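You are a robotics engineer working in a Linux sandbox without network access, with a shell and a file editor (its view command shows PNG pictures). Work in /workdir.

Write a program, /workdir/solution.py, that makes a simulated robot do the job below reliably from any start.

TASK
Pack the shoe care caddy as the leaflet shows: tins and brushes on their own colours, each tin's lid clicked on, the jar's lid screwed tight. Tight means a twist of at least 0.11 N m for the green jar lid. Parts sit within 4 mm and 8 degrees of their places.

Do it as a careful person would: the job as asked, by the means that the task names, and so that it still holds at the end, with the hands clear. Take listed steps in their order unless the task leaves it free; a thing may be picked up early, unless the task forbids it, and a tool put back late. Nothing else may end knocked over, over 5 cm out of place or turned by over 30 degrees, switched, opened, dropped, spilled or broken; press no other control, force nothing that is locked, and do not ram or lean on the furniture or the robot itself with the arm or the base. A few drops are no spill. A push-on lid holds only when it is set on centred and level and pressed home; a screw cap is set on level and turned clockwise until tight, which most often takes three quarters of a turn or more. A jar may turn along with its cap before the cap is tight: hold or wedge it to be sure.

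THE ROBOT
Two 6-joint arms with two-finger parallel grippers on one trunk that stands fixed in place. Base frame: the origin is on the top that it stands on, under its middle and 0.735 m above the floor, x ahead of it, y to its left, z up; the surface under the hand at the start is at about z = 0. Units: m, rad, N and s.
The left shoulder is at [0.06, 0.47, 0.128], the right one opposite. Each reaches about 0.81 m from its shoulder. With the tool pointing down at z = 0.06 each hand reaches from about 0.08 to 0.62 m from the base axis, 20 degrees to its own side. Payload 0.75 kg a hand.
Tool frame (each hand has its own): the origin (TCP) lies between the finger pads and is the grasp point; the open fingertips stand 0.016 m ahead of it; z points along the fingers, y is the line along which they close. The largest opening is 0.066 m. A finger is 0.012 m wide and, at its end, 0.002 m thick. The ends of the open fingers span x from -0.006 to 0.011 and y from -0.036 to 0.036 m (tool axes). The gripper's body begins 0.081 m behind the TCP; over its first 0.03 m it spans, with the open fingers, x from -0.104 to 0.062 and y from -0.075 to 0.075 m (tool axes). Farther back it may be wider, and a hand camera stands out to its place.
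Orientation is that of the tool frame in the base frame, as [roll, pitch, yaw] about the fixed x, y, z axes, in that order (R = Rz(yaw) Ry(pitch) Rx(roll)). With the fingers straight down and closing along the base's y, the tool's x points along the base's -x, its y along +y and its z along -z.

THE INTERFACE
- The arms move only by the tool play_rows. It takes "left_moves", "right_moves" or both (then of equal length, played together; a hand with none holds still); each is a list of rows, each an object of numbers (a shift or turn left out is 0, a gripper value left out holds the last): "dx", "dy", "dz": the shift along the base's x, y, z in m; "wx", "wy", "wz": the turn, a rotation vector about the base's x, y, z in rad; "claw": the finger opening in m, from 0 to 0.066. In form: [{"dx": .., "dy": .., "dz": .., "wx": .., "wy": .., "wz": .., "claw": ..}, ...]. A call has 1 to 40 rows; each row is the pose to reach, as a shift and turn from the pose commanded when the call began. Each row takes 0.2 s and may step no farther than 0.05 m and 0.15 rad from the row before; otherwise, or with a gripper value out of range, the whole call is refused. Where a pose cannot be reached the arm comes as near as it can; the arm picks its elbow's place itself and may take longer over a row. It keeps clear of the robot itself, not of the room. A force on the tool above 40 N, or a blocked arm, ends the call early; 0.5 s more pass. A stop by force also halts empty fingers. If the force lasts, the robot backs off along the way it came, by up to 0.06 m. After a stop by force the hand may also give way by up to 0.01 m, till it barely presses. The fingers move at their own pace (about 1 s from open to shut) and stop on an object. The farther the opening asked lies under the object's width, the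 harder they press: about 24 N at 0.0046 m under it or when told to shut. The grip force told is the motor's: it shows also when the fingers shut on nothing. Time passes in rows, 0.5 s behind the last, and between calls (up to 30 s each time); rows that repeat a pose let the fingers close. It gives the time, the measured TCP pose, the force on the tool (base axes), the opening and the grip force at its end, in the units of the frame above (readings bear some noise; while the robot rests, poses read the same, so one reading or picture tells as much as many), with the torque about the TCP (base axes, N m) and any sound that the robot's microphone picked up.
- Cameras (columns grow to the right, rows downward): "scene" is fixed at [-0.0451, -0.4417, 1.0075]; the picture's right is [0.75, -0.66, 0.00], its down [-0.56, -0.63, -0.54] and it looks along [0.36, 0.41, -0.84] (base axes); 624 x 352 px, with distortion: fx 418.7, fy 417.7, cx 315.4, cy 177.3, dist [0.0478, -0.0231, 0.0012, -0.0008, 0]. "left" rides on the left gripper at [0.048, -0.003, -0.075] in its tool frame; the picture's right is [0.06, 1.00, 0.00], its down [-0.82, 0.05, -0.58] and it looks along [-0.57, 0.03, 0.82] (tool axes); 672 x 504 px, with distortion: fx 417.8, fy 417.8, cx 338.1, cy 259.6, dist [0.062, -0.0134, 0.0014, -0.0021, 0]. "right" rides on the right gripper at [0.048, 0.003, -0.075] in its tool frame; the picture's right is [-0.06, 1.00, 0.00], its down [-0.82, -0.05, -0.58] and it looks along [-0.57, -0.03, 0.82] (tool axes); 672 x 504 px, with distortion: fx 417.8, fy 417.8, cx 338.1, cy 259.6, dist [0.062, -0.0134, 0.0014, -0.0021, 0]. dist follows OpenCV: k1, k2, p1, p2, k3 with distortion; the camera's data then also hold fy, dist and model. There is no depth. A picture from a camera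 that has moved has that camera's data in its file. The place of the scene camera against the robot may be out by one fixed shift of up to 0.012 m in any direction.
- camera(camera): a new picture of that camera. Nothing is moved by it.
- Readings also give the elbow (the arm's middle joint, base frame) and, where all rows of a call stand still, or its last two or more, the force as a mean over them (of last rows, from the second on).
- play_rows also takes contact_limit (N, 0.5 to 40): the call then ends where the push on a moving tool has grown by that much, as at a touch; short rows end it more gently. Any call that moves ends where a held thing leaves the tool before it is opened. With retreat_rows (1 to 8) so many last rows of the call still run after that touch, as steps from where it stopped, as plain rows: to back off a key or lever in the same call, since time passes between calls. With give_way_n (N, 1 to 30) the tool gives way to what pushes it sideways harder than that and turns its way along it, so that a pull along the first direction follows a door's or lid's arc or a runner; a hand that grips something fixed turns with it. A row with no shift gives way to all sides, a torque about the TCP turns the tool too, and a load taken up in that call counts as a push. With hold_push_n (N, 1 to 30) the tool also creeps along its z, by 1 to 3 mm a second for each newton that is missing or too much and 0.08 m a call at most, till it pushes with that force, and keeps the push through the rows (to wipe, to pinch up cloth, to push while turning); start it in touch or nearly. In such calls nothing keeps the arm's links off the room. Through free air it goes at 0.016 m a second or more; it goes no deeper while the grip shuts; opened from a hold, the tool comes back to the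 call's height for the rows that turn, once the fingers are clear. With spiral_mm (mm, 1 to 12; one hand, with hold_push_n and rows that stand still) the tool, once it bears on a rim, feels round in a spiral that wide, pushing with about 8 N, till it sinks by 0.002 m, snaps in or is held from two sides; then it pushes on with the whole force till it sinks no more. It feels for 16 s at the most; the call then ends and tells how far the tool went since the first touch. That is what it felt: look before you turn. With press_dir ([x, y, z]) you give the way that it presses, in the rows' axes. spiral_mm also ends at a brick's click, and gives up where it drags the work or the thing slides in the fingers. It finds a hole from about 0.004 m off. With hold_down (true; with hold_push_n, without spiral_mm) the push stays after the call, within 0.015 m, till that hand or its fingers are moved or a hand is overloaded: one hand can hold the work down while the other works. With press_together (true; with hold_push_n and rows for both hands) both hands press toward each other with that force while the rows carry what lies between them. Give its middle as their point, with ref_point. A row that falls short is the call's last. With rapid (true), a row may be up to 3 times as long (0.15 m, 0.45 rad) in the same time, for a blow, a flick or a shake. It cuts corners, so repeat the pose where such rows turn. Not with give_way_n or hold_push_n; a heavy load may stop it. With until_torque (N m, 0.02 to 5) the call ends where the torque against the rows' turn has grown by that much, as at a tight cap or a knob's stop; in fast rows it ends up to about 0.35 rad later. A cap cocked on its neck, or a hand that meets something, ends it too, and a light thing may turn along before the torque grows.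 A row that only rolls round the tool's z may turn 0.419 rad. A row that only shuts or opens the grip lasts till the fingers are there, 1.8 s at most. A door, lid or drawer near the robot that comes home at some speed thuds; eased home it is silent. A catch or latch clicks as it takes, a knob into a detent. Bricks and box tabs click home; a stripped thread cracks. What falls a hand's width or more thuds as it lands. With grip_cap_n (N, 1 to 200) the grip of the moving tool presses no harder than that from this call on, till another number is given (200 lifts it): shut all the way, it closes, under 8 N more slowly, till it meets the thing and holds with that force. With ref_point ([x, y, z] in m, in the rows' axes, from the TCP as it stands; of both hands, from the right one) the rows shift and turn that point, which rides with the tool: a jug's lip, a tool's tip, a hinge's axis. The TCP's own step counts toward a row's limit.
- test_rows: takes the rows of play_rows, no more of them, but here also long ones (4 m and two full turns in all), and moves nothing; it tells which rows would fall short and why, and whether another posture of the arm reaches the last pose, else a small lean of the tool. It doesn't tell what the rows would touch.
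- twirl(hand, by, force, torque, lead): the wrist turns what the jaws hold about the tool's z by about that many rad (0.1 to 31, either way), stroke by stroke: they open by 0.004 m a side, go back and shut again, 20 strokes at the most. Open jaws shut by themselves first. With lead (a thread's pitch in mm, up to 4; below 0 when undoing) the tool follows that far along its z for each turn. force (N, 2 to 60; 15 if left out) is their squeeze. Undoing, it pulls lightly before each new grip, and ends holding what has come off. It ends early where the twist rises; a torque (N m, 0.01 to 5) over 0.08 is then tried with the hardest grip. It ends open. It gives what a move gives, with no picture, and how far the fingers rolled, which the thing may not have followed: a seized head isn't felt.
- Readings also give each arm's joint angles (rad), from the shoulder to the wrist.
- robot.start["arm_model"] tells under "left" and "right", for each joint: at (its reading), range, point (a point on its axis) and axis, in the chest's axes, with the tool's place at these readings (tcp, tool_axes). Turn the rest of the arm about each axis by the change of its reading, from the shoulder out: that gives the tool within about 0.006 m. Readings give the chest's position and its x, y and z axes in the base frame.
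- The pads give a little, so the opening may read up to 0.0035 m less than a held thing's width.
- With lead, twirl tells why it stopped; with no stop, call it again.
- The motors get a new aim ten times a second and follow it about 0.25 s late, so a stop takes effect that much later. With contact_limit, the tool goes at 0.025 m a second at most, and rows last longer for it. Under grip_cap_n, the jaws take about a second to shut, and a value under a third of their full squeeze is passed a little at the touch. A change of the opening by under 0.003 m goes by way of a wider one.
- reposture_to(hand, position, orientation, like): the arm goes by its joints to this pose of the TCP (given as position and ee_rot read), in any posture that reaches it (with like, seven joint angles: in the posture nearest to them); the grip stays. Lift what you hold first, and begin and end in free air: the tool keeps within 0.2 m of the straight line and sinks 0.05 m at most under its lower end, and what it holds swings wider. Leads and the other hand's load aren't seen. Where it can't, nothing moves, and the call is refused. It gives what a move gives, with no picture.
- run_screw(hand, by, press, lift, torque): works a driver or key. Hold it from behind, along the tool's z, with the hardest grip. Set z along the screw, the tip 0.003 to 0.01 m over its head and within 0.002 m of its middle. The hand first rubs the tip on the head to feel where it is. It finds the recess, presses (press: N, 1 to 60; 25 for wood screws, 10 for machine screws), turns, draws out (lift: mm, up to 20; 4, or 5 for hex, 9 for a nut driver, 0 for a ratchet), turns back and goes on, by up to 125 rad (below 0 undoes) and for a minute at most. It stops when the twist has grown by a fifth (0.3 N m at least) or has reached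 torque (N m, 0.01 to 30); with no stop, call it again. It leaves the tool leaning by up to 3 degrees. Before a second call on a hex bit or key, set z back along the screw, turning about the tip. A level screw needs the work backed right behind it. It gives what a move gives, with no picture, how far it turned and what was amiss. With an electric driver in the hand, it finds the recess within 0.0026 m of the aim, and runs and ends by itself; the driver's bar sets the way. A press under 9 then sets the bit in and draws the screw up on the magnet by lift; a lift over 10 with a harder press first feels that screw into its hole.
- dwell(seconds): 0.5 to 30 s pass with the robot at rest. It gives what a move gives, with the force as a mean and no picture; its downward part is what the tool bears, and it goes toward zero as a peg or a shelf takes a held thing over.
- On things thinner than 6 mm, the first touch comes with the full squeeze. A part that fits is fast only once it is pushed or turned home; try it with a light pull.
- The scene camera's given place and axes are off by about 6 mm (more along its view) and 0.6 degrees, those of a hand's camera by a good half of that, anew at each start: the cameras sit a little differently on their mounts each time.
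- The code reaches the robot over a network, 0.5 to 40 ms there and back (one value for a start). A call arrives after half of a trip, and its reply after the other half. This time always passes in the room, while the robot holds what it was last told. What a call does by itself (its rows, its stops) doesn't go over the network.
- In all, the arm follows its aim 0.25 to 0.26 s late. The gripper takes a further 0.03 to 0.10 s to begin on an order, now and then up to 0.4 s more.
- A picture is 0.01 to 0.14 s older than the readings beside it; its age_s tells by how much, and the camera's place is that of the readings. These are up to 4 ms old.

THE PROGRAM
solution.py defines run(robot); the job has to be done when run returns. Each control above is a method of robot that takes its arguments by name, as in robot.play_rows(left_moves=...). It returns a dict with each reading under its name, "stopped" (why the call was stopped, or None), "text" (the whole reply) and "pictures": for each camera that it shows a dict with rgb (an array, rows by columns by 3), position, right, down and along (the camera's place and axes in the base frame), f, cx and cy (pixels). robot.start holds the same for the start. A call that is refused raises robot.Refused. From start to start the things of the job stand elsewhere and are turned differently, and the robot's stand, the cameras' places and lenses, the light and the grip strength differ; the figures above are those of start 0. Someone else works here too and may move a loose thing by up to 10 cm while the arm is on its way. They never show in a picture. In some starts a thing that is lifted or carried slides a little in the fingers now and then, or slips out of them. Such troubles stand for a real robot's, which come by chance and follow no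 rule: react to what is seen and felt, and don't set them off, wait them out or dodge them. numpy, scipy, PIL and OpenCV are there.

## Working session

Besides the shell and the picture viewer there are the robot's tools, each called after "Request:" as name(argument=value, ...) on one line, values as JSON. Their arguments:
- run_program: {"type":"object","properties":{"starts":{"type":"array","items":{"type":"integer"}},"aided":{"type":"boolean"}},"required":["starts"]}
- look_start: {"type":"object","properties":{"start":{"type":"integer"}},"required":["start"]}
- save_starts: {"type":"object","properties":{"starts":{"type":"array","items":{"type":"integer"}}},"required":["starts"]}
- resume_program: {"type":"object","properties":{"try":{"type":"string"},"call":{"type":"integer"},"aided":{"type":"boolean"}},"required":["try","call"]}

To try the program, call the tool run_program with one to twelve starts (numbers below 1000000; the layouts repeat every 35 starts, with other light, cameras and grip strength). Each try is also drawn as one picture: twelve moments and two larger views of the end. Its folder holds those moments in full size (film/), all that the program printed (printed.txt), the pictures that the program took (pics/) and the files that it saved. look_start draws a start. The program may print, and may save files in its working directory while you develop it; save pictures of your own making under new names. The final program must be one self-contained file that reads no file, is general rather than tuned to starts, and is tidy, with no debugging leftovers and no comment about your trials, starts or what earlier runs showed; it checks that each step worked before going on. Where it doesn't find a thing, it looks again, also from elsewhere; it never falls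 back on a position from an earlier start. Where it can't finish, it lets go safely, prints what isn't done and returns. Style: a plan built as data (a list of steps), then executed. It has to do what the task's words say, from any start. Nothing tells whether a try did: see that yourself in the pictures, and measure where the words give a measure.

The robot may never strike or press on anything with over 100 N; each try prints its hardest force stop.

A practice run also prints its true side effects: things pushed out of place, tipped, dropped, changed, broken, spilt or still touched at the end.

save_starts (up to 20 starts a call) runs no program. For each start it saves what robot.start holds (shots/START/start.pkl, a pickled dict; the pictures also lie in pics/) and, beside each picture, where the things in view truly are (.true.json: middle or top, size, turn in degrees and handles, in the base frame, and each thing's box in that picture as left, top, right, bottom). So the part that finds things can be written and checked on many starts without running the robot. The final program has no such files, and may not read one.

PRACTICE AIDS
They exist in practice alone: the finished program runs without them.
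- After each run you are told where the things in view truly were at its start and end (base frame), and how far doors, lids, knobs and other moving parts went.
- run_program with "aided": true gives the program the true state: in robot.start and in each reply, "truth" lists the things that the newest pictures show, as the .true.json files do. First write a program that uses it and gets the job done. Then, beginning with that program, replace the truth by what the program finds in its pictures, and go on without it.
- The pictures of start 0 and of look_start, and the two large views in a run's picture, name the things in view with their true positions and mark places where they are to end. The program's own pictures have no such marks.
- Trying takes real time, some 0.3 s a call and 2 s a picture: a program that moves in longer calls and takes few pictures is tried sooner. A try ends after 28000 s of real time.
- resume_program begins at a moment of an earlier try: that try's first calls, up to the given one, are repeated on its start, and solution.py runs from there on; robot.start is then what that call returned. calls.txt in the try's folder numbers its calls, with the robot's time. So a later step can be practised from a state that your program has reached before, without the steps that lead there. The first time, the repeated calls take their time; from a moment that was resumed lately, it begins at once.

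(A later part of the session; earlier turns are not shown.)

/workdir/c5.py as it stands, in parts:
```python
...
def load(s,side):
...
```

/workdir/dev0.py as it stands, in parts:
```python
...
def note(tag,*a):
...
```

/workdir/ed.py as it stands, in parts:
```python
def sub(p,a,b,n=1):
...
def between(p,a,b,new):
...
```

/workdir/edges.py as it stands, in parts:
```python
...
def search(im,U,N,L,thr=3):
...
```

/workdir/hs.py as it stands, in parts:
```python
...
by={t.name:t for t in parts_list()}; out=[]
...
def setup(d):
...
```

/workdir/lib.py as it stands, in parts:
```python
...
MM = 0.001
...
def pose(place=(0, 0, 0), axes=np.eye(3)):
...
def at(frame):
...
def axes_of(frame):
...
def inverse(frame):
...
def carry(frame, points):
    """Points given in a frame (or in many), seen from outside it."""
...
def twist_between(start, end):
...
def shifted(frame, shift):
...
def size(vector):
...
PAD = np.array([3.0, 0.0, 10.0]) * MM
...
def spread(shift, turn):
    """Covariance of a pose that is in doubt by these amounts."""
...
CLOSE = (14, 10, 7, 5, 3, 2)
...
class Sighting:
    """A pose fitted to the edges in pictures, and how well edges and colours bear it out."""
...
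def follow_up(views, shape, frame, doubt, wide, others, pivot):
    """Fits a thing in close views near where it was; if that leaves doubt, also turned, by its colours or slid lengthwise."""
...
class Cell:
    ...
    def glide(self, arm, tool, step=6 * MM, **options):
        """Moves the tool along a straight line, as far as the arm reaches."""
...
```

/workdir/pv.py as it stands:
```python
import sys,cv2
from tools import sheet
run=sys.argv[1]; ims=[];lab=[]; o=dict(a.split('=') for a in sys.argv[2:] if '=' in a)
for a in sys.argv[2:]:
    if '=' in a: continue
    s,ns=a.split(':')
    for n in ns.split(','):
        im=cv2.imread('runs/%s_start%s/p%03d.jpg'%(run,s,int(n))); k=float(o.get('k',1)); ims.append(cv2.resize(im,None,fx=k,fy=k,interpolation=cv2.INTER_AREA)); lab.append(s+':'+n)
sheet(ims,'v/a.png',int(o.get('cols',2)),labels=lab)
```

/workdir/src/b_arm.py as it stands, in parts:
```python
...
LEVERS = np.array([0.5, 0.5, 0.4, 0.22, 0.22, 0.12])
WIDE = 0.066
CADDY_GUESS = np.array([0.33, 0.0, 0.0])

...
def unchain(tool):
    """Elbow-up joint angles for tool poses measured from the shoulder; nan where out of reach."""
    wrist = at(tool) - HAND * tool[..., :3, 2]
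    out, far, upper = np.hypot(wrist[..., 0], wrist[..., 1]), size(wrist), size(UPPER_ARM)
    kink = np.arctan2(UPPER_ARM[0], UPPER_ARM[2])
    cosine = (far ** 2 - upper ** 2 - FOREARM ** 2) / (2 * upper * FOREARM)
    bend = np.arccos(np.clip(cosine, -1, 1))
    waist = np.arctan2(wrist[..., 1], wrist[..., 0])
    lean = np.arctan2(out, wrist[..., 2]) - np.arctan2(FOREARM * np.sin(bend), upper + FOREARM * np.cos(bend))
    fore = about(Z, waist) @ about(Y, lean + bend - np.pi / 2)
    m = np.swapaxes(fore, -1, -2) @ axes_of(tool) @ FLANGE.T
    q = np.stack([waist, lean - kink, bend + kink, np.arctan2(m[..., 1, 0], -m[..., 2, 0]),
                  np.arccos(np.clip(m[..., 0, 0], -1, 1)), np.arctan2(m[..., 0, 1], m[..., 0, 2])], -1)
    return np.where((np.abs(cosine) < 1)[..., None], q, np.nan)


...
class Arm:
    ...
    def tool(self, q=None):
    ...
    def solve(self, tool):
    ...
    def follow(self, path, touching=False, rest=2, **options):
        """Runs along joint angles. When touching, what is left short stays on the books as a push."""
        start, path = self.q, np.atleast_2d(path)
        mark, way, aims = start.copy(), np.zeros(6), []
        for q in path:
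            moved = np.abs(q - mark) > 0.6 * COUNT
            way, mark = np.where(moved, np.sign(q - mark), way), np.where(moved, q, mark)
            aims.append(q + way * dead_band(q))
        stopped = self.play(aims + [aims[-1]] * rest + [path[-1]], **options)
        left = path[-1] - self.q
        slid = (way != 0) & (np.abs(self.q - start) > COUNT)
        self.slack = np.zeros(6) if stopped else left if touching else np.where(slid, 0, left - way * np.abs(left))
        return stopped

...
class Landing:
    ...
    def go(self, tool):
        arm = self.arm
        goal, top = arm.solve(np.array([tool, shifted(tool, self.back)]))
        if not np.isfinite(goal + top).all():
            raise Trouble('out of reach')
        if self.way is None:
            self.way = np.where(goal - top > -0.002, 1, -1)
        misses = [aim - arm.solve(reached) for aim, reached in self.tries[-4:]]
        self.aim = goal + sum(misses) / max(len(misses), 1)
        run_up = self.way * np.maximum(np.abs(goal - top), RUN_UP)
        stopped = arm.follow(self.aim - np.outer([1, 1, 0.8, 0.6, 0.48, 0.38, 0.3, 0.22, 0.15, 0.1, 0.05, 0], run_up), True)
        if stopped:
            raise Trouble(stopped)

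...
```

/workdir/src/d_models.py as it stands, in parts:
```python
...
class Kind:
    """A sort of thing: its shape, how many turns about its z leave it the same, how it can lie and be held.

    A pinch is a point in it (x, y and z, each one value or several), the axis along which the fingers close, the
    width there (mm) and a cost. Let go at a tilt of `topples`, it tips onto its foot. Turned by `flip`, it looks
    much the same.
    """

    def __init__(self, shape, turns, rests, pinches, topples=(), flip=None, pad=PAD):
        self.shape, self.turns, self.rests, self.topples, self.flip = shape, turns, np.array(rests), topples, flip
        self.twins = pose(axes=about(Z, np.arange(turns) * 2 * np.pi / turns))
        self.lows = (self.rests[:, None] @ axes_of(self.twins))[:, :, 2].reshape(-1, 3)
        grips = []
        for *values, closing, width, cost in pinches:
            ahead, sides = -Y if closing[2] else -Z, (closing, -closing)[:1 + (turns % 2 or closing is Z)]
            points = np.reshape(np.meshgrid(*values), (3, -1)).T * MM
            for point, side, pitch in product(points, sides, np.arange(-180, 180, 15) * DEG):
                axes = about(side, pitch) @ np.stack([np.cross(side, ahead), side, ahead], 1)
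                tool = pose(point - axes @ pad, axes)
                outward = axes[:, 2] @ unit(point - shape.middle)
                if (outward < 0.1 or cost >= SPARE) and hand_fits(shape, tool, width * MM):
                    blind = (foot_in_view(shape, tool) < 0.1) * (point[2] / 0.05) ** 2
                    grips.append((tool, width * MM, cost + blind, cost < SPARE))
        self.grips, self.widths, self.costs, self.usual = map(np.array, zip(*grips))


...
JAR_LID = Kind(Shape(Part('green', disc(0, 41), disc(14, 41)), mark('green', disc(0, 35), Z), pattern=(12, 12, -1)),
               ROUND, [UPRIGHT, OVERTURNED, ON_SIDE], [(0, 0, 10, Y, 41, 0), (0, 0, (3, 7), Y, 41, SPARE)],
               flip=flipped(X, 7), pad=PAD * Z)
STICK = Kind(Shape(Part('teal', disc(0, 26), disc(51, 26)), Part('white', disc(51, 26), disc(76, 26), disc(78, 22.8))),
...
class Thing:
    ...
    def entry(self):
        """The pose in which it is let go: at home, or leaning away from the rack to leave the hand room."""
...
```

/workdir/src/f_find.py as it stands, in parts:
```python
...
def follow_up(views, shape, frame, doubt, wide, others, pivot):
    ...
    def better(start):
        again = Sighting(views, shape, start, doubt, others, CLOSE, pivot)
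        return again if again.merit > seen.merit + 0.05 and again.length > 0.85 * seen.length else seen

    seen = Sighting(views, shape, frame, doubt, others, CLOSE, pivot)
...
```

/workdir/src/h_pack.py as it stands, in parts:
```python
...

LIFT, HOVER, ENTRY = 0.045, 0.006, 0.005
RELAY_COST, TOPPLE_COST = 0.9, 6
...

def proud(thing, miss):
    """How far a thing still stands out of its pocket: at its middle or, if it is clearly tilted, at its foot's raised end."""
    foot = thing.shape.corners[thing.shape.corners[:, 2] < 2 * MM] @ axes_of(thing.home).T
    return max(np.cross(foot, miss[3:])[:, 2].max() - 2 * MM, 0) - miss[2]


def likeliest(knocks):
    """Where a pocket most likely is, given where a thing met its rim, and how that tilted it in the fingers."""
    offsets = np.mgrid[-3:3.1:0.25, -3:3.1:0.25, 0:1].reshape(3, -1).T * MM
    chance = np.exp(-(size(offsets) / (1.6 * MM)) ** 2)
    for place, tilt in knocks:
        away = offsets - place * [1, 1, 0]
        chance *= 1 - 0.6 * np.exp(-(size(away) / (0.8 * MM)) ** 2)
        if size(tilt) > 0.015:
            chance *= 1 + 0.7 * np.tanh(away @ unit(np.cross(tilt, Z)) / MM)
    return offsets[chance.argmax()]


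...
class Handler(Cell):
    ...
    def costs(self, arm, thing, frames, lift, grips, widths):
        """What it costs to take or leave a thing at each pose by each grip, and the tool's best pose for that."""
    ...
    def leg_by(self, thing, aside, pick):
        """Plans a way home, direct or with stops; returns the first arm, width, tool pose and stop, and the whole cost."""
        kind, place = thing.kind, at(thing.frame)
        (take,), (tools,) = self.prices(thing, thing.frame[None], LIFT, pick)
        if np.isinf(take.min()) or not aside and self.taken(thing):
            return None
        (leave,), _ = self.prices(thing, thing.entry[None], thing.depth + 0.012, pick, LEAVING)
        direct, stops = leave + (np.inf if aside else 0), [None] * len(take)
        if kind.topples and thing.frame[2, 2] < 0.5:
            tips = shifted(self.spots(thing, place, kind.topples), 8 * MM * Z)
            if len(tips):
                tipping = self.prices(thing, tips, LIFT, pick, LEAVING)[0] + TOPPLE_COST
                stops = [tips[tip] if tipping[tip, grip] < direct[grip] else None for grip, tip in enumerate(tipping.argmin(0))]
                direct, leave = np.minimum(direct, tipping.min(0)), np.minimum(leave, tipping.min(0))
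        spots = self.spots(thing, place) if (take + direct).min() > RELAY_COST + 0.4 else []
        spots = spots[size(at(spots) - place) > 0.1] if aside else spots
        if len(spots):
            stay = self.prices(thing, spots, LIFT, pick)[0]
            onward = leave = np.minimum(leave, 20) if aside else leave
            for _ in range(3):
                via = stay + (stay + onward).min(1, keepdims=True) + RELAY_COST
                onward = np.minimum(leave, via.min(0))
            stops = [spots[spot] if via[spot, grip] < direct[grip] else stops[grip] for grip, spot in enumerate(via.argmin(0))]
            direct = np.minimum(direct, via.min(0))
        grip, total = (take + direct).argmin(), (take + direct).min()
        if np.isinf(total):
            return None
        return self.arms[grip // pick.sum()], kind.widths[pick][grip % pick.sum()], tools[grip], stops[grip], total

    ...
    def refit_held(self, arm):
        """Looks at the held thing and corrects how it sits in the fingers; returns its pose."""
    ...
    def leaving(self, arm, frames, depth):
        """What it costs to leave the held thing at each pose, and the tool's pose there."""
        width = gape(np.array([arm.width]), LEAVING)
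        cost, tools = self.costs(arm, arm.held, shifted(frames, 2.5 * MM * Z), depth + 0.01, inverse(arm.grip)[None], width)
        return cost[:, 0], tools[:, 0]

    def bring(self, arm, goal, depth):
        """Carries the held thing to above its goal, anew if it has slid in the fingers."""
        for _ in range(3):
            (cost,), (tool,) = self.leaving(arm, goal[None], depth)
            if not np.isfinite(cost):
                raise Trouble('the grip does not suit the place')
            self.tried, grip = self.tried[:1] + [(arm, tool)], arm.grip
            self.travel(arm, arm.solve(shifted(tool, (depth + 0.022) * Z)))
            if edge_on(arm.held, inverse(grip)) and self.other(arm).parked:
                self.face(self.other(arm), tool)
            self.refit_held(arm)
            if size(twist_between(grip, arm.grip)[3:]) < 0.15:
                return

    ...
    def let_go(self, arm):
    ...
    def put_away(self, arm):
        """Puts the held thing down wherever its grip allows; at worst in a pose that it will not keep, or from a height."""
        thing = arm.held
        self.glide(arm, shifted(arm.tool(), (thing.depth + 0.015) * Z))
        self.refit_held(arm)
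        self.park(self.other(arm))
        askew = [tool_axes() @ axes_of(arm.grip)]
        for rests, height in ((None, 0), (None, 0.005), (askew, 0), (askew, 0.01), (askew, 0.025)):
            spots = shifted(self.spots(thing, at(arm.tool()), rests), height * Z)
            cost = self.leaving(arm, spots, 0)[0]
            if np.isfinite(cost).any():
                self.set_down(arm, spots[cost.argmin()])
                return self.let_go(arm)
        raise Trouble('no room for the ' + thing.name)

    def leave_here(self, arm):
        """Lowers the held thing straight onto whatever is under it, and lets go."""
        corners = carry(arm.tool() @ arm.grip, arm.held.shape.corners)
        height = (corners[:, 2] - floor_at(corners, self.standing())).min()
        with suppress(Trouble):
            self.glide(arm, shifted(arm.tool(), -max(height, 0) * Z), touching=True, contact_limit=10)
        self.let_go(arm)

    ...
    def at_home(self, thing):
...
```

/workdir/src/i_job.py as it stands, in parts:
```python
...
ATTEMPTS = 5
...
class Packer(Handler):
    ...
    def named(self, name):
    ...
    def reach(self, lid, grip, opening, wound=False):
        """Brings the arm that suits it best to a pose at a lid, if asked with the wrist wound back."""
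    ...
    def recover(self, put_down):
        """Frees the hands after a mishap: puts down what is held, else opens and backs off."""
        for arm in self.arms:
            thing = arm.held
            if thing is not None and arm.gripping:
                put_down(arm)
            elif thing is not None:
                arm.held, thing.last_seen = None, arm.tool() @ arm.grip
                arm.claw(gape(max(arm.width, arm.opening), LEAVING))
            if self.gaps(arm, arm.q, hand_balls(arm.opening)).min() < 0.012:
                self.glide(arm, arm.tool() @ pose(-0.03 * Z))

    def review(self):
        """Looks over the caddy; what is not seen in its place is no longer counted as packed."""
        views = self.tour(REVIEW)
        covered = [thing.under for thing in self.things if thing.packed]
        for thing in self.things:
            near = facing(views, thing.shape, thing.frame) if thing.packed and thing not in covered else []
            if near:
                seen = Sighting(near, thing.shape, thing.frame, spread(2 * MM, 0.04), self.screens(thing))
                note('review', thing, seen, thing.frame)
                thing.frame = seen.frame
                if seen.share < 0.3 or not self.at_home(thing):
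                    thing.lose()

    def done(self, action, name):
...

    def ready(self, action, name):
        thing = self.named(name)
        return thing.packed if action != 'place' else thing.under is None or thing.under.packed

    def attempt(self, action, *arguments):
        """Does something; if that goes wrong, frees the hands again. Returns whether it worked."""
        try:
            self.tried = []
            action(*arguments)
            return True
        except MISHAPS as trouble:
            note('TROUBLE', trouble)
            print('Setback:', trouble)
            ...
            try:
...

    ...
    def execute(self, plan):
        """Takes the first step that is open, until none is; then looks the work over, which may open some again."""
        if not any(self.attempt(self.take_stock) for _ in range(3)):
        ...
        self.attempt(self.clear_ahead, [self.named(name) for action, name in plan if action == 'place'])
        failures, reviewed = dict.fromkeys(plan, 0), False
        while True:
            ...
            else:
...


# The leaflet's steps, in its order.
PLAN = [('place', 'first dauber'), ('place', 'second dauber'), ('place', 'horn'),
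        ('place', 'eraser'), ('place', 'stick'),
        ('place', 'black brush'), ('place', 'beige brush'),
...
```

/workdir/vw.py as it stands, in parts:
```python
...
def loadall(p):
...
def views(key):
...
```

View /workdir/runs/033_start136/film.png

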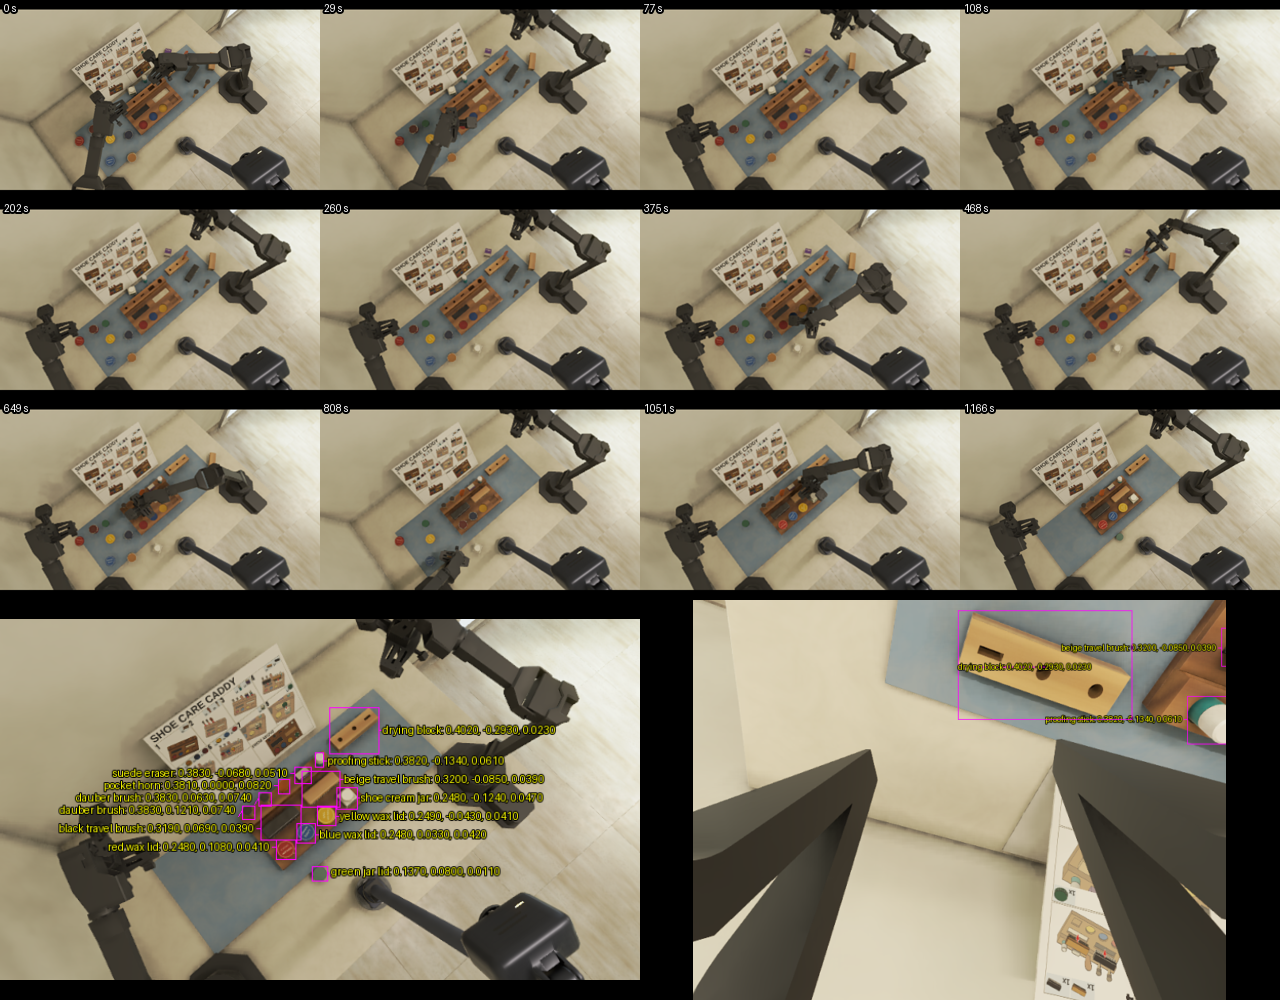

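```bash
cd /workdir && cat > t7.py <<'EOF'
from vw import *
log=loadall('/workdir/runs/033_start136/log.pkl')
for i in (428,430,432,437,438,441): print(i,log[i-1][2]['text'][:260].replace('\n',' | '),'\n')
print([k for k in log[429][2]])
EOF
python3 t7.py; awk '$1>502' runs/033_start134/notes.txt | grep -v " held \| lower \| down " | sed 's/  */ /g; s/^ //; s/^\([0-9]*\) [0-9]* /\1 /; s/\[ /[/g; s/ \]/]/g' | cut -c1-110 | grep -v "review p[0-9]* [^j]" | head -24; python3 pv.py 033 134:137,139,141,142,143,145,151,155,160 cols=3
```

```text
428 t: 1102.7 | left_position: [0.2442, -0.1274, 0.1039] | left_ee_rot: [-3.14, -0.227, -1.028] | left_ft_force: [-1.1, 0.5, -1.0] | left_moment: [-0.29, -0.07, 0.0] | left_opening: 0.0396 | left_grip_force: 32.9 | left_joint angles: [1.292, 1.082, 0.0, 0.213, -0.061, 1.627, -2 

430 t: 1108.5 | left_position: [0.2443, -0.1541, 0.1451] | left_ee_rot: [-3.042, -0.548, -0.773] | left_ft_force: [3.1, -12.6, 7.3] | left_moment: [-0.05, 0.04, -0.1] | left_opening: 0.0396 | left_grip_force: 33.1 | left_joint angles: [1.401, 1.141, 0.0, 0.031, -0.398, 1.566, - 

432 t: 1112.5 | left_position: [0.2441, -0.1543, 0.1451] | left_ee_rot: [-3.042, -0.55, -0.773] | left_ft_force: [1.8, -9.6, 5.9] | left_moment: [-0.06, 0.03, -0.09] | left_opening: 0.0396 | left_grip_force: 32.9 | left_joint angles: [1.403, 1.143, 0.0, 0.03, -0.398, 1.566, -2. 

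437 t: 1122.2 | left_position: [0.3219, -0.0972, 0.1909] | left_ee_rot: [3.037, -0.483, -0.199] | left_ft_force: [1.2, -1.2, -5.8] | left_moment: [-0.19, -0.15, -0.08] | left_opening: 0.0396 | left_grip_force: 33.0 | left_joint angles: [1.25, 0.974, 0.0, 0.188, -0.36, 1.625, -2 

438 t: 1126.2 | left_position: [0.2367, -0.0951, 0.1199] | left_ee_rot: [-3.04, -0.386, -0.199] | left_ft_force: [2.4, -11.2, -1.0] | left_moment: [0.2, -0.03, 0.08] | left_opening: 0.0396 | left_grip_force: 33.1 | left_joint angles: [1.398, 1.023, 0.0, 0.311, -0.401, 1.747, -2 

441 t: 1129.5 | left_position: [0.1476, -0.0313, 0.0794] | left_ee_rot: [-3.096, -0.407, -0.278] | left_ft_force: [0.1, -16.2, -0.9] | left_moment: [0.26, 0.04, 0.09] | left_opening: 0.0396 | left_grip_force: 32.7 | left_joint angles: [1.552, 0.532, 0.0, 1.356, -0.431, 1.21, -1 

['stopped', 'text', 't', 'left_position', 'left_ee_rot', 'left_ft_force', 'left_moment', 'left_opening', 'left_grip_force', 'left_joint angles', 'left_elbow', 'right_position', 'right_ee_rot', 'right_ft_force', 'right_moment', 'right_opening', 'right_grip_force', 'right_joint angles', 'right_elbow', "left joints allow a turn about the tool's z of", 'chest position', 'chest axes']
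524 TROUBLE jar lid does not go in
528 RECOVER FAILED the grip does not suit the place
540 refit p178 jar lid cad 0.97 sh 0.35 od 2.62 move [0.2 -0.8 -2. 1.4 56.7 -135.1] 
540 STEP place jar lid
544 LEG jar lid right 0.46 from [-176.3 -61.9 -0.] z [0. 0. -100.] to home
546 refit p179 jar lid cad 0.96 sh 0.63 od 2.36 move [0.1 0.6 -0.1 -0. 0.8 -17.7] 
548 at grip [-0.6 -0.7 0.5 2.5 -0.7 1.6]
549 closed 39.80 41.00 21.00
559 refit p183 jar lid cad 0.99 sh 0.32 od 0.91 move [-2. 3.1 -0.5 -5.6 -0.8 -5.9] 
676 TROUBLE jar lid is not to be found
676 STEP place jar lid
790 TROUBLE jar lid is not to be found
790 STEP place jar lid
904 TROUBLE jar lid is not to be found
914 review p191 jar cad 0.86 sh 0.35 od -1.32 move [0.4 -2.1 -0.8 -13.5 2.4 0.] 
915 END cpu 239.97
```

View /workdir/v/a.png

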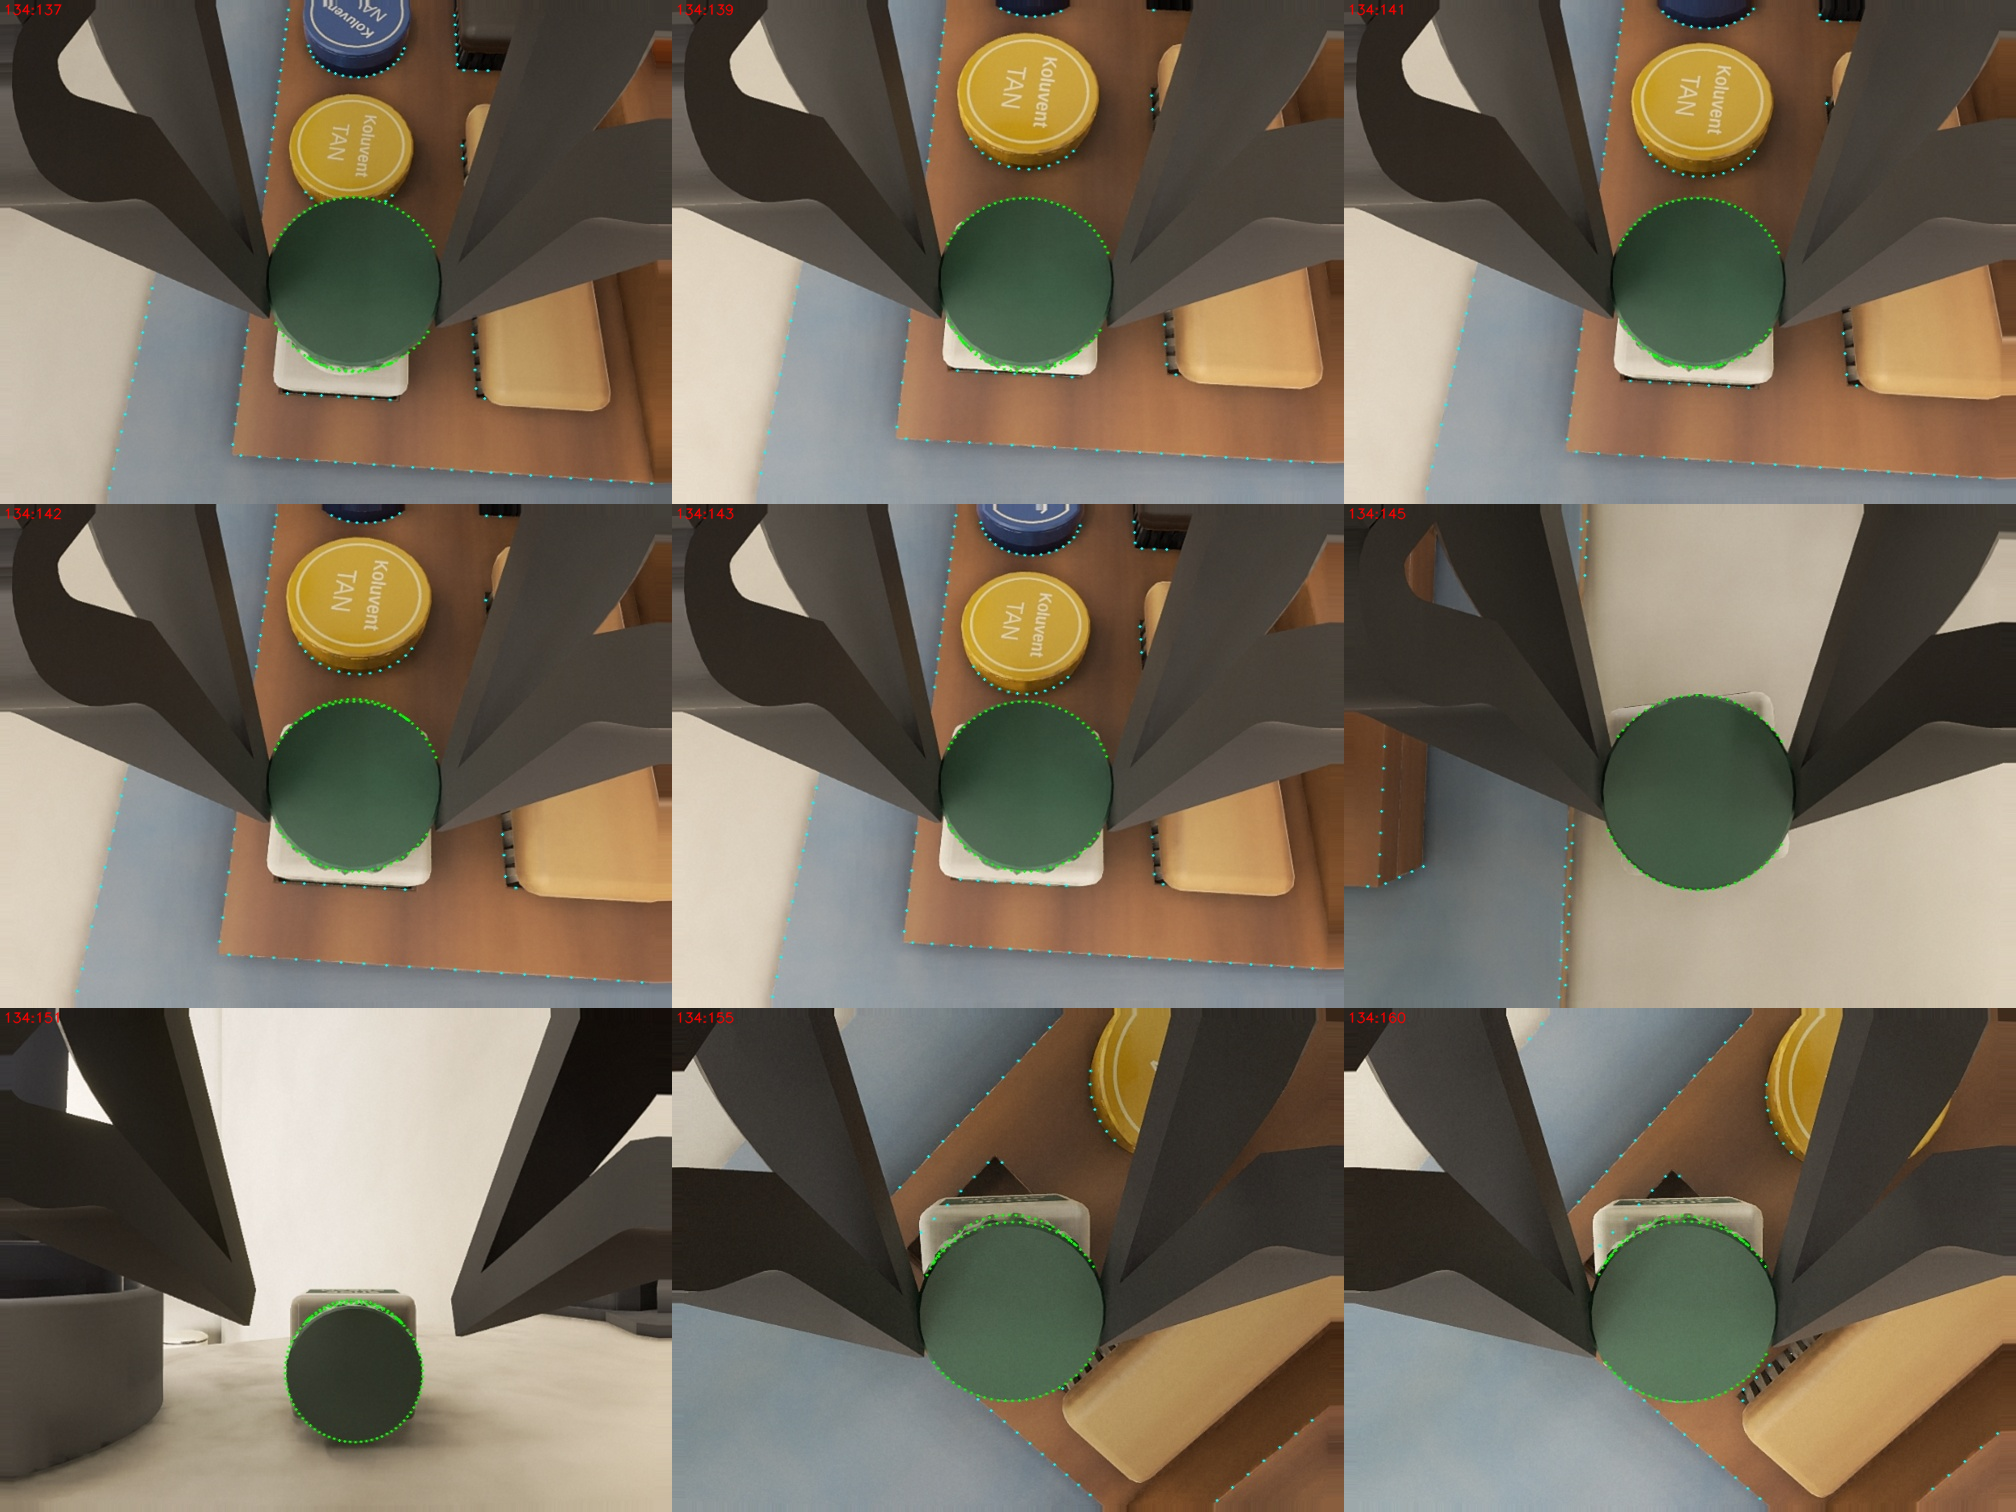

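```bash
cd /workdir && cat hs4.py; python3 - <<'EOF'
import re,glob,collections,numpy as np,pickle
D=collections.defaultdict(list)
for f in glob.glob('/workdir/runs/03[013]_start*/notes.txt'):
    for l in open(f):
        m=re.search(r'review p\d+ (.*?) cad \S+ sh (\S+) od (\S+)',l)
        if m: D[m.group(1)].append((float(m.group(2)),float(m.group(3))))
for k,v in D.items():
    v=np.array(v); print(k,len(v),'share',np.sort(v[:,0])[:4],'odds',np.sort(v[:,1])[:4])
f=open('/workdir/runs/033_start136/log.pkl','rb'); L=[]
try:
    while 1: L.append(pickle.load(f))
except EOFError: pass
for i in (428,430,437): print(i,L[i-1][2]['text'][-330:].replace('\n',' | '))
EOF
```

```text
from hs import *
for s in sys.argv[1:]:
    for n,d in views('030:'+s).items():
        if d['tag']!='held' or 'horn' in d['name']: continue
        sh=by[d['name']].shape; V,oth=setup(d); T=d['tool']; pv=carry(T,PAD[None])[0]; ax=np.kron(np.eye(2),axes_of(T))
        if size(at(T)-at(d['frame']))>.13: continue
        doubt,wide=(ax@spread([a,.5*MM,a],[.02,b,.02])@ax.T for a,b in((2*MM,.08),(max(6*MM,.2*sh.reach),.25)))
        g=follow_up([V],sh,d['before'],doubt,wide,oth,pv); e=size(at(g.frame)-at(d['frame']))*1e3
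        if e>2: h=Sighting([V],sh,d['frame'],doubt,oth,(2,),pv); print(s,n,d['name'],'d %.0f old %.2f/%d new %.2f/%d'%(e,h.share,h.length,g.share,g.length),'from before %.0f'%(size(at(g.frame)-at(d['before']))*1e3))
first dauber 35 share [0.82 0.82 0.82 0.82] odds [-0.43 -0.32 -0.26 -0.25]
second dauber 35 share [0.72 0.76 0.78 0.79] odds [-0.32 -0.31 -0.3  -0.26]
horn 35 share [0.75 0.75 0.76 0.77] odds [-0.35 -0.23 -0.19 -0.13]
eraser 35 share [0.84 0.85 0.86 0.86] odds [-0.18 -0.18 -0.17 -0.17]
stick 35 share [0.9  0.91 0.91 0.92] odds [-0.54 -0.41 -0.38 -0.31]
black brush 35 share [0.77 0.81 0.82 0.83] odds [-1.34 -1.18 -1.14 -1.08]
beige brush 35 share [0.9  0.9  0.91 0.92] odds [-0.51 -0.5  -0.34 -0.27]
jar lid 33 share [0.73 0.74 0.74 0.74] odds [-0.51 -0.33 -0.14 -0.14]
red lid 35 share [0.77 0.82 0.84 0.85] odds [-0.3  -0.22 -0.21 -0.21]
blue lid 35 share [0.81 0.82 0.84 0.84] odds [-0.36 -0.35 -0.25 -0.22]
yellow lid 35 share [0.85 0.85 0.86 0.86] odds [-0.02 -0.01 -0.01 -0.  ]
jar 1 share [0.35] odds [-1.32]
428 0.02, 0.01, -0.03] | right_opening: 0.0521 | right_grip_force: 0.0 | right_joint angles: [0.316, -0.115, 0.0, 1.403, -0.023, 1.796, 0.005] | right_elbow: [0.0831, -0.4617, 0.433] | left joints allow a turn about the tool's z of: [0.175, 0.0] | chest position: [0.0, 0.0, 0.1281] | chest axes: [[1.0, 0.0, 0.0], [0.0, 1.0, 0.0], [0.0, 0.0, 1.0]]
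430 2, 0.01, -0.01] | right_opening: 0.0521 | right_grip_force: 0.1 | right_joint angles: [0.316, -0.117, 0.0, 1.403, -0.023, 1.796, 0.005] | right_elbow: [0.0831, -0.4617, 0.433] | left joints allow a turn about the tool's z of: [0.698, -5.236] | chest position: [0.0, 0.0, 0.1281] | chest axes: [[1.0, 0.0, 0.0], [0.0, 1.0, 0.0], [0.0, 0.0, 1.0]]
437 right_opening: 0.0521 | right_grip_force: 0.0 | right_joint angles: [0.316, -0.117, 0.0, 1.403, -0.021, 1.796, 0.005] | right_elbow: [0.0831, -0.4617, 0.433] | left joints allow a turn about the tool's z of: [0.873, -5.236] | chest position: [0.0, 0.0, 0.1281] | chest axes: [[1.0, 0.0, 0.0], [0.0, 1.0, 0.0], [0.0, 0.0, 1.0]] | stops so far: 1
```

```bash
cd /workdir && cat hs.py | head -20; cat > hs5.py <<'EOF'
from hs import *
for key in sys.argv[1:]:
    last=None
    for n,d in views(key).items():
        if d['tag']!='held' or 'horn' in d['name']: continue
        j=twist_between(d['before'],d['frame']); 
        if size(j[3:])<.13 and size(j[:3])<4*MM: continue
        sh=by[d['name']].shape; V,oth=setup(d); T=d['tool']; pv=carry(T,PAD[None])[0]; ax=np.kron(np.eye(2),axes_of(T))
        if size(at(T)-at(d['frame']))>.13: continue
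        doubt,wide=(ax@spread([a,.5*MM,a],[.02,b,.02])@ax.T for a,b in((2*MM,.08),(max(6*MM,.2*sh.reach),.25)))
        a=Sighting([V],sh,d['before'],doubt,oth,CLOSE,pv); g=follow_up([V],sh,d['before'],doubt,wide,oth,pv); t=size(twist_between(a.frame,g.frame)[3:])
        if t>.08: print(key[4:],n,d['name'],'turn %.2f direct %.2f/%.2f final %.2f/%.2f gain %.2f'%(t,a.share,a.merit,g.share,g.merit,g.merit-a.merit))
EOF
export OMP_NUM_THREADS=1; (python3 hs5.py $(for s in $(seq 100 111); do echo 030:$s; done) $(for s in $(seq 112 117); do echo 031:$s; done) > /tmp/a.txt 2>&1 &  python3 hs5.py $(for s in $(seq 118 123); do echo 031:$s; done) $(for s in $(seq 125 136); do echo 033:$s; done) > /tmp/b.txt 2>&1; wait); cat /tmp/a.txt /tmp/b.txt | sort -k11 -n | head -50; cat /tmp/a.txt /tmp/b.txt | wc -l
```

```text
from vw import *
import time,os
by={t.name:t for t in parts_list()}; out=[]
def support(V,shape,F,oth):
    pts,px,n,L,_=V.contour(shape,F,oth)
    if len(pts)<8: return 0,0
    g=V.nearest_edges(px,n,2); return L@(np.abs(np.nan_to_num(g,nan=9))<1.2),L.sum()
def setup(d):
    V=mk(d,True); oth=[(LEAFLET,np.eye(4)),(CADDY,pose(-.5*MM*Z))]+[(by[n].shape,F) for n,F in d['others']]
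    for S,F in oth[2:]: V.expect(S,F)
    return V,oth
if __name__=='__main__':
  for s in sys.argv[1:]:
    for n,d in views('030:'+s).items():
        if d['tag']!='held' or not ('dauber' in d['name'] or n%3==0) or 'horn' in d['name']: continue
        sh=by[d['name']].shape; V,oth=setup(d); T=d['tool']; pv=carry(T,PAD[None])[0]; ax=np.kron(np.eye(2),axes_of(T)); doubt=ax@spread([2*MM,.5*MM,2*MM],[.02,.08,.02])@ax.T
        t0=time.time(); rows=[]
        for F in [d['frame']]+[fit_edges([V],sh,turned(d['before'],np.r_[0,0,0,a*T[:3,1]],pv),doubt,oth,pv,CLOSE)[0] for a in np.arange(-6,7)*.08]:
            g=Sighting([V],sh,F,doubt,oth,(2,),pv); rows.append((g.frame,g.share,g.odds*(g.cells+30),*support(V,sh,g.frame,oth),g.merit))
        out.append((s,n,d['name'],rows,time.time()-t0))
100 23 second dauber turn 0.10 direct 0.31/0.61 final 0.77/1.28 gain 0.67
102 22 second dauber turn 0.08 direct 0.41/0.73 final 0.76/1.14 gain 0.41
102 61 second dauber turn 0.27 direct 0.64/0.83 final 0.73/0.92 gain 0.09
102 63 second dauber turn 0.27 direct 0.36/0.58 final 0.76/0.95 gain 0.37
102 67 second dauber turn 0.08 direct 0.58/0.88 final 0.76/1.04 gain 0.15
104 23 second dauber turn 0.09 direct 0.51/0.90 final 0.57/0.96 gain 0.06
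109 34 second dauber turn 0.28 direct 0.57/0.69 final 0.79/0.95 gain 0.26
110 14 first dauber turn 0.08 direct 0.24/0.48 final 0.38/0.76 gain 0.28
110 2 first dauber turn 0.24 direct 0.16/0.17 final 0.84/1.25 gain 1.07
111 10 first dauber turn 0.10 direct 0.30/0.61 final 0.82/1.33 gain 0.72
117 145 jar lid turn 0.12 direct 0.58/1.13 final 0.74/1.32 gain 0.19
122 143 jar lid turn 0.11 direct 0.66/1.23 final 0.74/1.30 gain 0.06
127 118 jar lid turn 0.21 direct 0.58/1.15 final 0.72/1.29 gain 0.14
129 142 jar lid turn 0.13 direct 0.66/1.23 final 0.76/1.35 gain 0.12
134 109 red lid turn 0.18 direct 0.41/0.64 final 0.76/1.01 gain 0.36
134 142 jar lid turn 0.48 direct 0.67/1.25 final 0.74/1.32 gain 0.07
134 145 jar lid turn 0.20 direct 0.33/0.66 final 0.98/1.55 gain 0.90
134 173 jar lid turn 0.88 direct 0.27/0.03 final 0.59/1.02 gain 0.98
131 52 eraser turn 0.53 direct 0.43/0.57 final 0.87/1.27 gain 0.69
19
```

```bash
cd /workdir && cat > e1.py <<'EOF'
from ed import *
sub('b_arm.py','''    """Elbow-up joint angles for tool poses measured from the shoulder; nan where out of reach."""''',
 '''    """Elbow-up joint angles for tool poses measured from the shoulder; nan where out of reach or all but so."""''')
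sub('b_arm.py','np.where((np.abs(cosine) < 1)[..., None], q, np.nan)','np.where(((bend > LEAST_BEND) & (bend < np.pi))[..., None], q, np.nan)')
sub('b_arm.py','WIDE = 0.066\n','LEAST_BEND = 0.13  # a straighter elbow may fold the wrong way\nWIDE = 0.066\n')
sub('b_arm.py','''        left = path[-1] - self.q
''','''        if not stopped and size(at(self.tool(path[-1])) - at(self.tool())) > 0.03:
            stopped = 'the arm falls short'
        left = path[-1] - self.q
''')
sub('b_arm.py','''        misses = [aim - arm.solve(reached) for aim, reached in self.tries[-4:]]
''','''        misses = [aim - arm.solve(reached) for aim, reached in self.tries[-4:]]
        misses = [miss for miss in misses if size(at(arm.tool(goal + miss)) - at(tool)) < 0.012]
''')
sub('h_pack.py','LIFT, HOVER, ENTRY = 0.045, 0.006, 0.005','LIFT, ARRIVAL, HOVER, ENTRY = 0.045, 0.022, 0.006, 0.005')
sub('h_pack.py','thing.entry[None], thing.depth + 0.012, pick','thing.entry[None], thing.depth + ARRIVAL + 3 * MM, pick')
sub('h_pack.py','''        cost, tools = self.costs(arm, arm.held, shifted(frames, 2.5 * MM * Z), depth + 0.01, inverse(arm.grip)[None], width)
''','''        frames = shifted(frames, 2.5 * MM * Z)
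        cost, tools = self.costs(arm, arm.held, frames, depth + ARRIVAL - 5 * MM, inverse(arm.grip)[None], width)
''')
sub('h_pack.py','shifted(tool, (depth + 0.022) * Z)','shifted(tool, (depth + ARRIVAL - 2.5 * MM) * Z)')
between('h_pack.py','def proud(','def likeliest','''def proud(thing, miss):
    """How far a thing still stands out of its pocket: at its middle or, if it is oblong and tilted, at its raised end."""
    foot = thing.shape.corners[thing.shape.corners[:, 2] < 2 * MM] @ axes_of(thing.home).T
    return max(np.cross(foot, miss[3:])[:, 2].max() - 2 * MM, 0) * (thing.kind.turns == 2) - miss[2]


''')
sub('h_pack.py','''        self.glide(arm, shifted(arm.tool(), (thing.depth + 0.015) * Z))
        self.refit_held(arm)
''','''        if thing.under is not None and size(at(arm.tool() @ arm.grip) - at(thing.home)) < 5 * MM:
            return self.let_go(arm)  # a lid that is nearly on may cling, and lift what is under it
        with suppress(Trouble):
            self.glide(arm, shifted(arm.tool(), (thing.depth + 0.015) * Z))
        self.refit_held(arm)
''')
sub('i_job.py','''                self.glide(arm, arm.tool() @ pose(-0.03 * Z))
''','''                with suppress(Trouble):
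                    self.glide(arm, arm.tool() @ pose(-0.03 * Z))
''')
sub('i_job.py','''        covered = [thing.under for thing in self.things if thing.packed]
        for thing in self.things:
            near''','''        astray = [lid for lid in self.things if lid.frame is not None and size(at(lid.frame) - at(lid.home)) > 0.05]
        covered = [lid.under for lid in self.things if lid.packed or lid not in astray and lid.kind is not JAR_LID]
        for thing in self.things:
            near''')
sub('i_job.py','if seen.share < 0.3 or not self.at_home(thing):','if seen.share < 0.5 or not self.at_home(thing):')
between('i_job.py','        failures, reviewed = dict','\n\n# The leaflet','''        tries, reviewed = dict.fromkeys(plan, 0), False
        while True:
            step = next((step for step in plan if self.due(*step) and tries[step] < ATTEMPTS), None)
            if step is None and reviewed:
                return
            note('STEP', *(step or ('review', '')))
            worked = step is not None and self.attempt(getattr(self, step[0]), self.named(step[1]))
            if step is not None:
                tries[step] += 0.5 if worked else 1
            reviewed = not worked
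            if reviewed:
                self.attempt(self.review)
''')
sub('i_job.py','''"""Takes the first step that is open, until none is; then looks the work over, which may open some again."""''',
 '''"""Takes the first step that is due, until none is. After each setback and at the end, looks the work over."""''')
between('i_job.py','    def ready(self','    def attempt','''    def due(self, action, name):
        """Whether a step is still to be done, and what it builds on is there."""
        thing = self.named(name)
        base = thing.under if action == 'place' else thing
        return not self.done(action, name) and (base is None or base.packed)

''')
sub('f_find.py','''        return again if again.merit > seen.merit + 0.05 and again.length > 0.85 * seen.length else seen
''','''        turn, was = (size(twist_between(frame, each.frame)[3:]) for each in (again, seen))
        clearly = again.merit > seen.merit + 0.05 + 0.25 * max(turn - was, 0)
        return again if clearly and again.length > 0.85 * seen.length else seen
''')
sub('d_models.py','''    width there (mm) and a cost. Let go at a tilt of `topples`, it tips onto its foot. Turned by `flip`, it looks
    much the same.
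''','''    width there (mm) and a cost. A grip that hides its foot from the hand camera costs `unseen` more, at least.
    Let go at a tilt of `topples`, it tips onto its foot. Turned by `flip`, it looks much the same.
''')
sub('d_models.py','topples=(), flip=None, pad=PAD):','topples=(), flip=None, pad=PAD, unseen=0.0):')
sub('d_models.py','* (point[2] / 0.05) ** 2','* max((point[2] / 0.05) ** 2, unseen)')
sub('d_models.py','pad=PAD * Z)','pad=PAD * Z, unseen=1.0)')
EOF
python3 e1.py && ./build.sh && cat > t7.py <<'EOF'
from vw import *
k=JAR_LID
for g,c in zip(k.grips[k.usual],k.costs[k.usual]): print((g[:3,2]*100).round(),round(c,2),end='; ')
M=[]
for f in glob.glob('/workdir/runs/03[13]_start*/log.pkl'):
    prev=None
    for i,(n,kw,r) in enumerate(loadall(f)):
        for s in('left','right'):
            mv=kw.get(s+'_moves')
            if mv and prev and not r['stopped']:
                d=np.array([mv[-1].get(a,0) for a in('dx','dy','dz')]); e=size(np.array(r[s+'_position'])-prev[s+'_position']-d)
                M.append((round(e*1e3),f.split('/')[-2][-3:],i+1,len(mv)))
        if 'left_position' in r: prev=r
print(sorted([m for m in M if m[1]!='136'])[-14:])
EOF
python3 t7.py; ./sm.sh 033 126 127 131 132
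```

```text
[100.   0.  -0.] 0.0; [ 97.   0. -26.] 0.0; [ 87.   0. -50.] 0.0; [ 71.   0. -71.] 0.0; [ 50.   0. -87.] 0.0; [ 26.   0. -97.] 0.0; [   0.    0. -100.] 0.0; [-26.   0. -97.] 1.0; [-50.   0. -87.] 1.0; [-71.   0. -71.] 0.0; [-87.   0. -50.] 0.0; [-97.   0. -26.] 0.0; [-100.    0.   -0.] 0.0; [(17, '131', 195, 13), (18, '117', 533, 26), (18, '129', 187, 40), (18, '129', 459, 20), (19, '112', 456, 21), (19, '116', 416, 39), (19, '126', 119, 24), (19, '132', 43, 25), (20, '134', 439, 23), (21, '126', 304, 34), (47, '134', 574, 35), (70, '127', 355, 27), (112, '134', 575, 15), (167, '127', 356, 27)]
== 126

eraser R2 [-20 -468 0]; 179 the held thing left the tool; eraser R1 [-19 -467 -0]; 226 eraser does not go in; eraser R2 [-193 22 0 ]; 
beige brush R0 [6 -348 8]; 327 the held thing left the tool; beige brush R0 [5 -350 8]; 
== 127

yellow tin L0 [187 337 5 ]; 270 red lid is out of reach; red lid L2 [-154 352 7]; 
jar L4 [138 27 8]; 357 out of reach; jar R0 [-195 1 0 ]; 
== 131

eraser R2 [-136 -356 8]; 194 eraser does not go in; eraser L4 [-220 -94 21] to [-280 -134 20]; eraser R3 [-281 -134 20]; 
== 132

stick R2 [-155 -400 13 ]; 195 the hand does not get to the stick; stick R3 [-154 -399 12 ] to [-273 19 13 ]; stick L1 [-274 15 11]; 
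```

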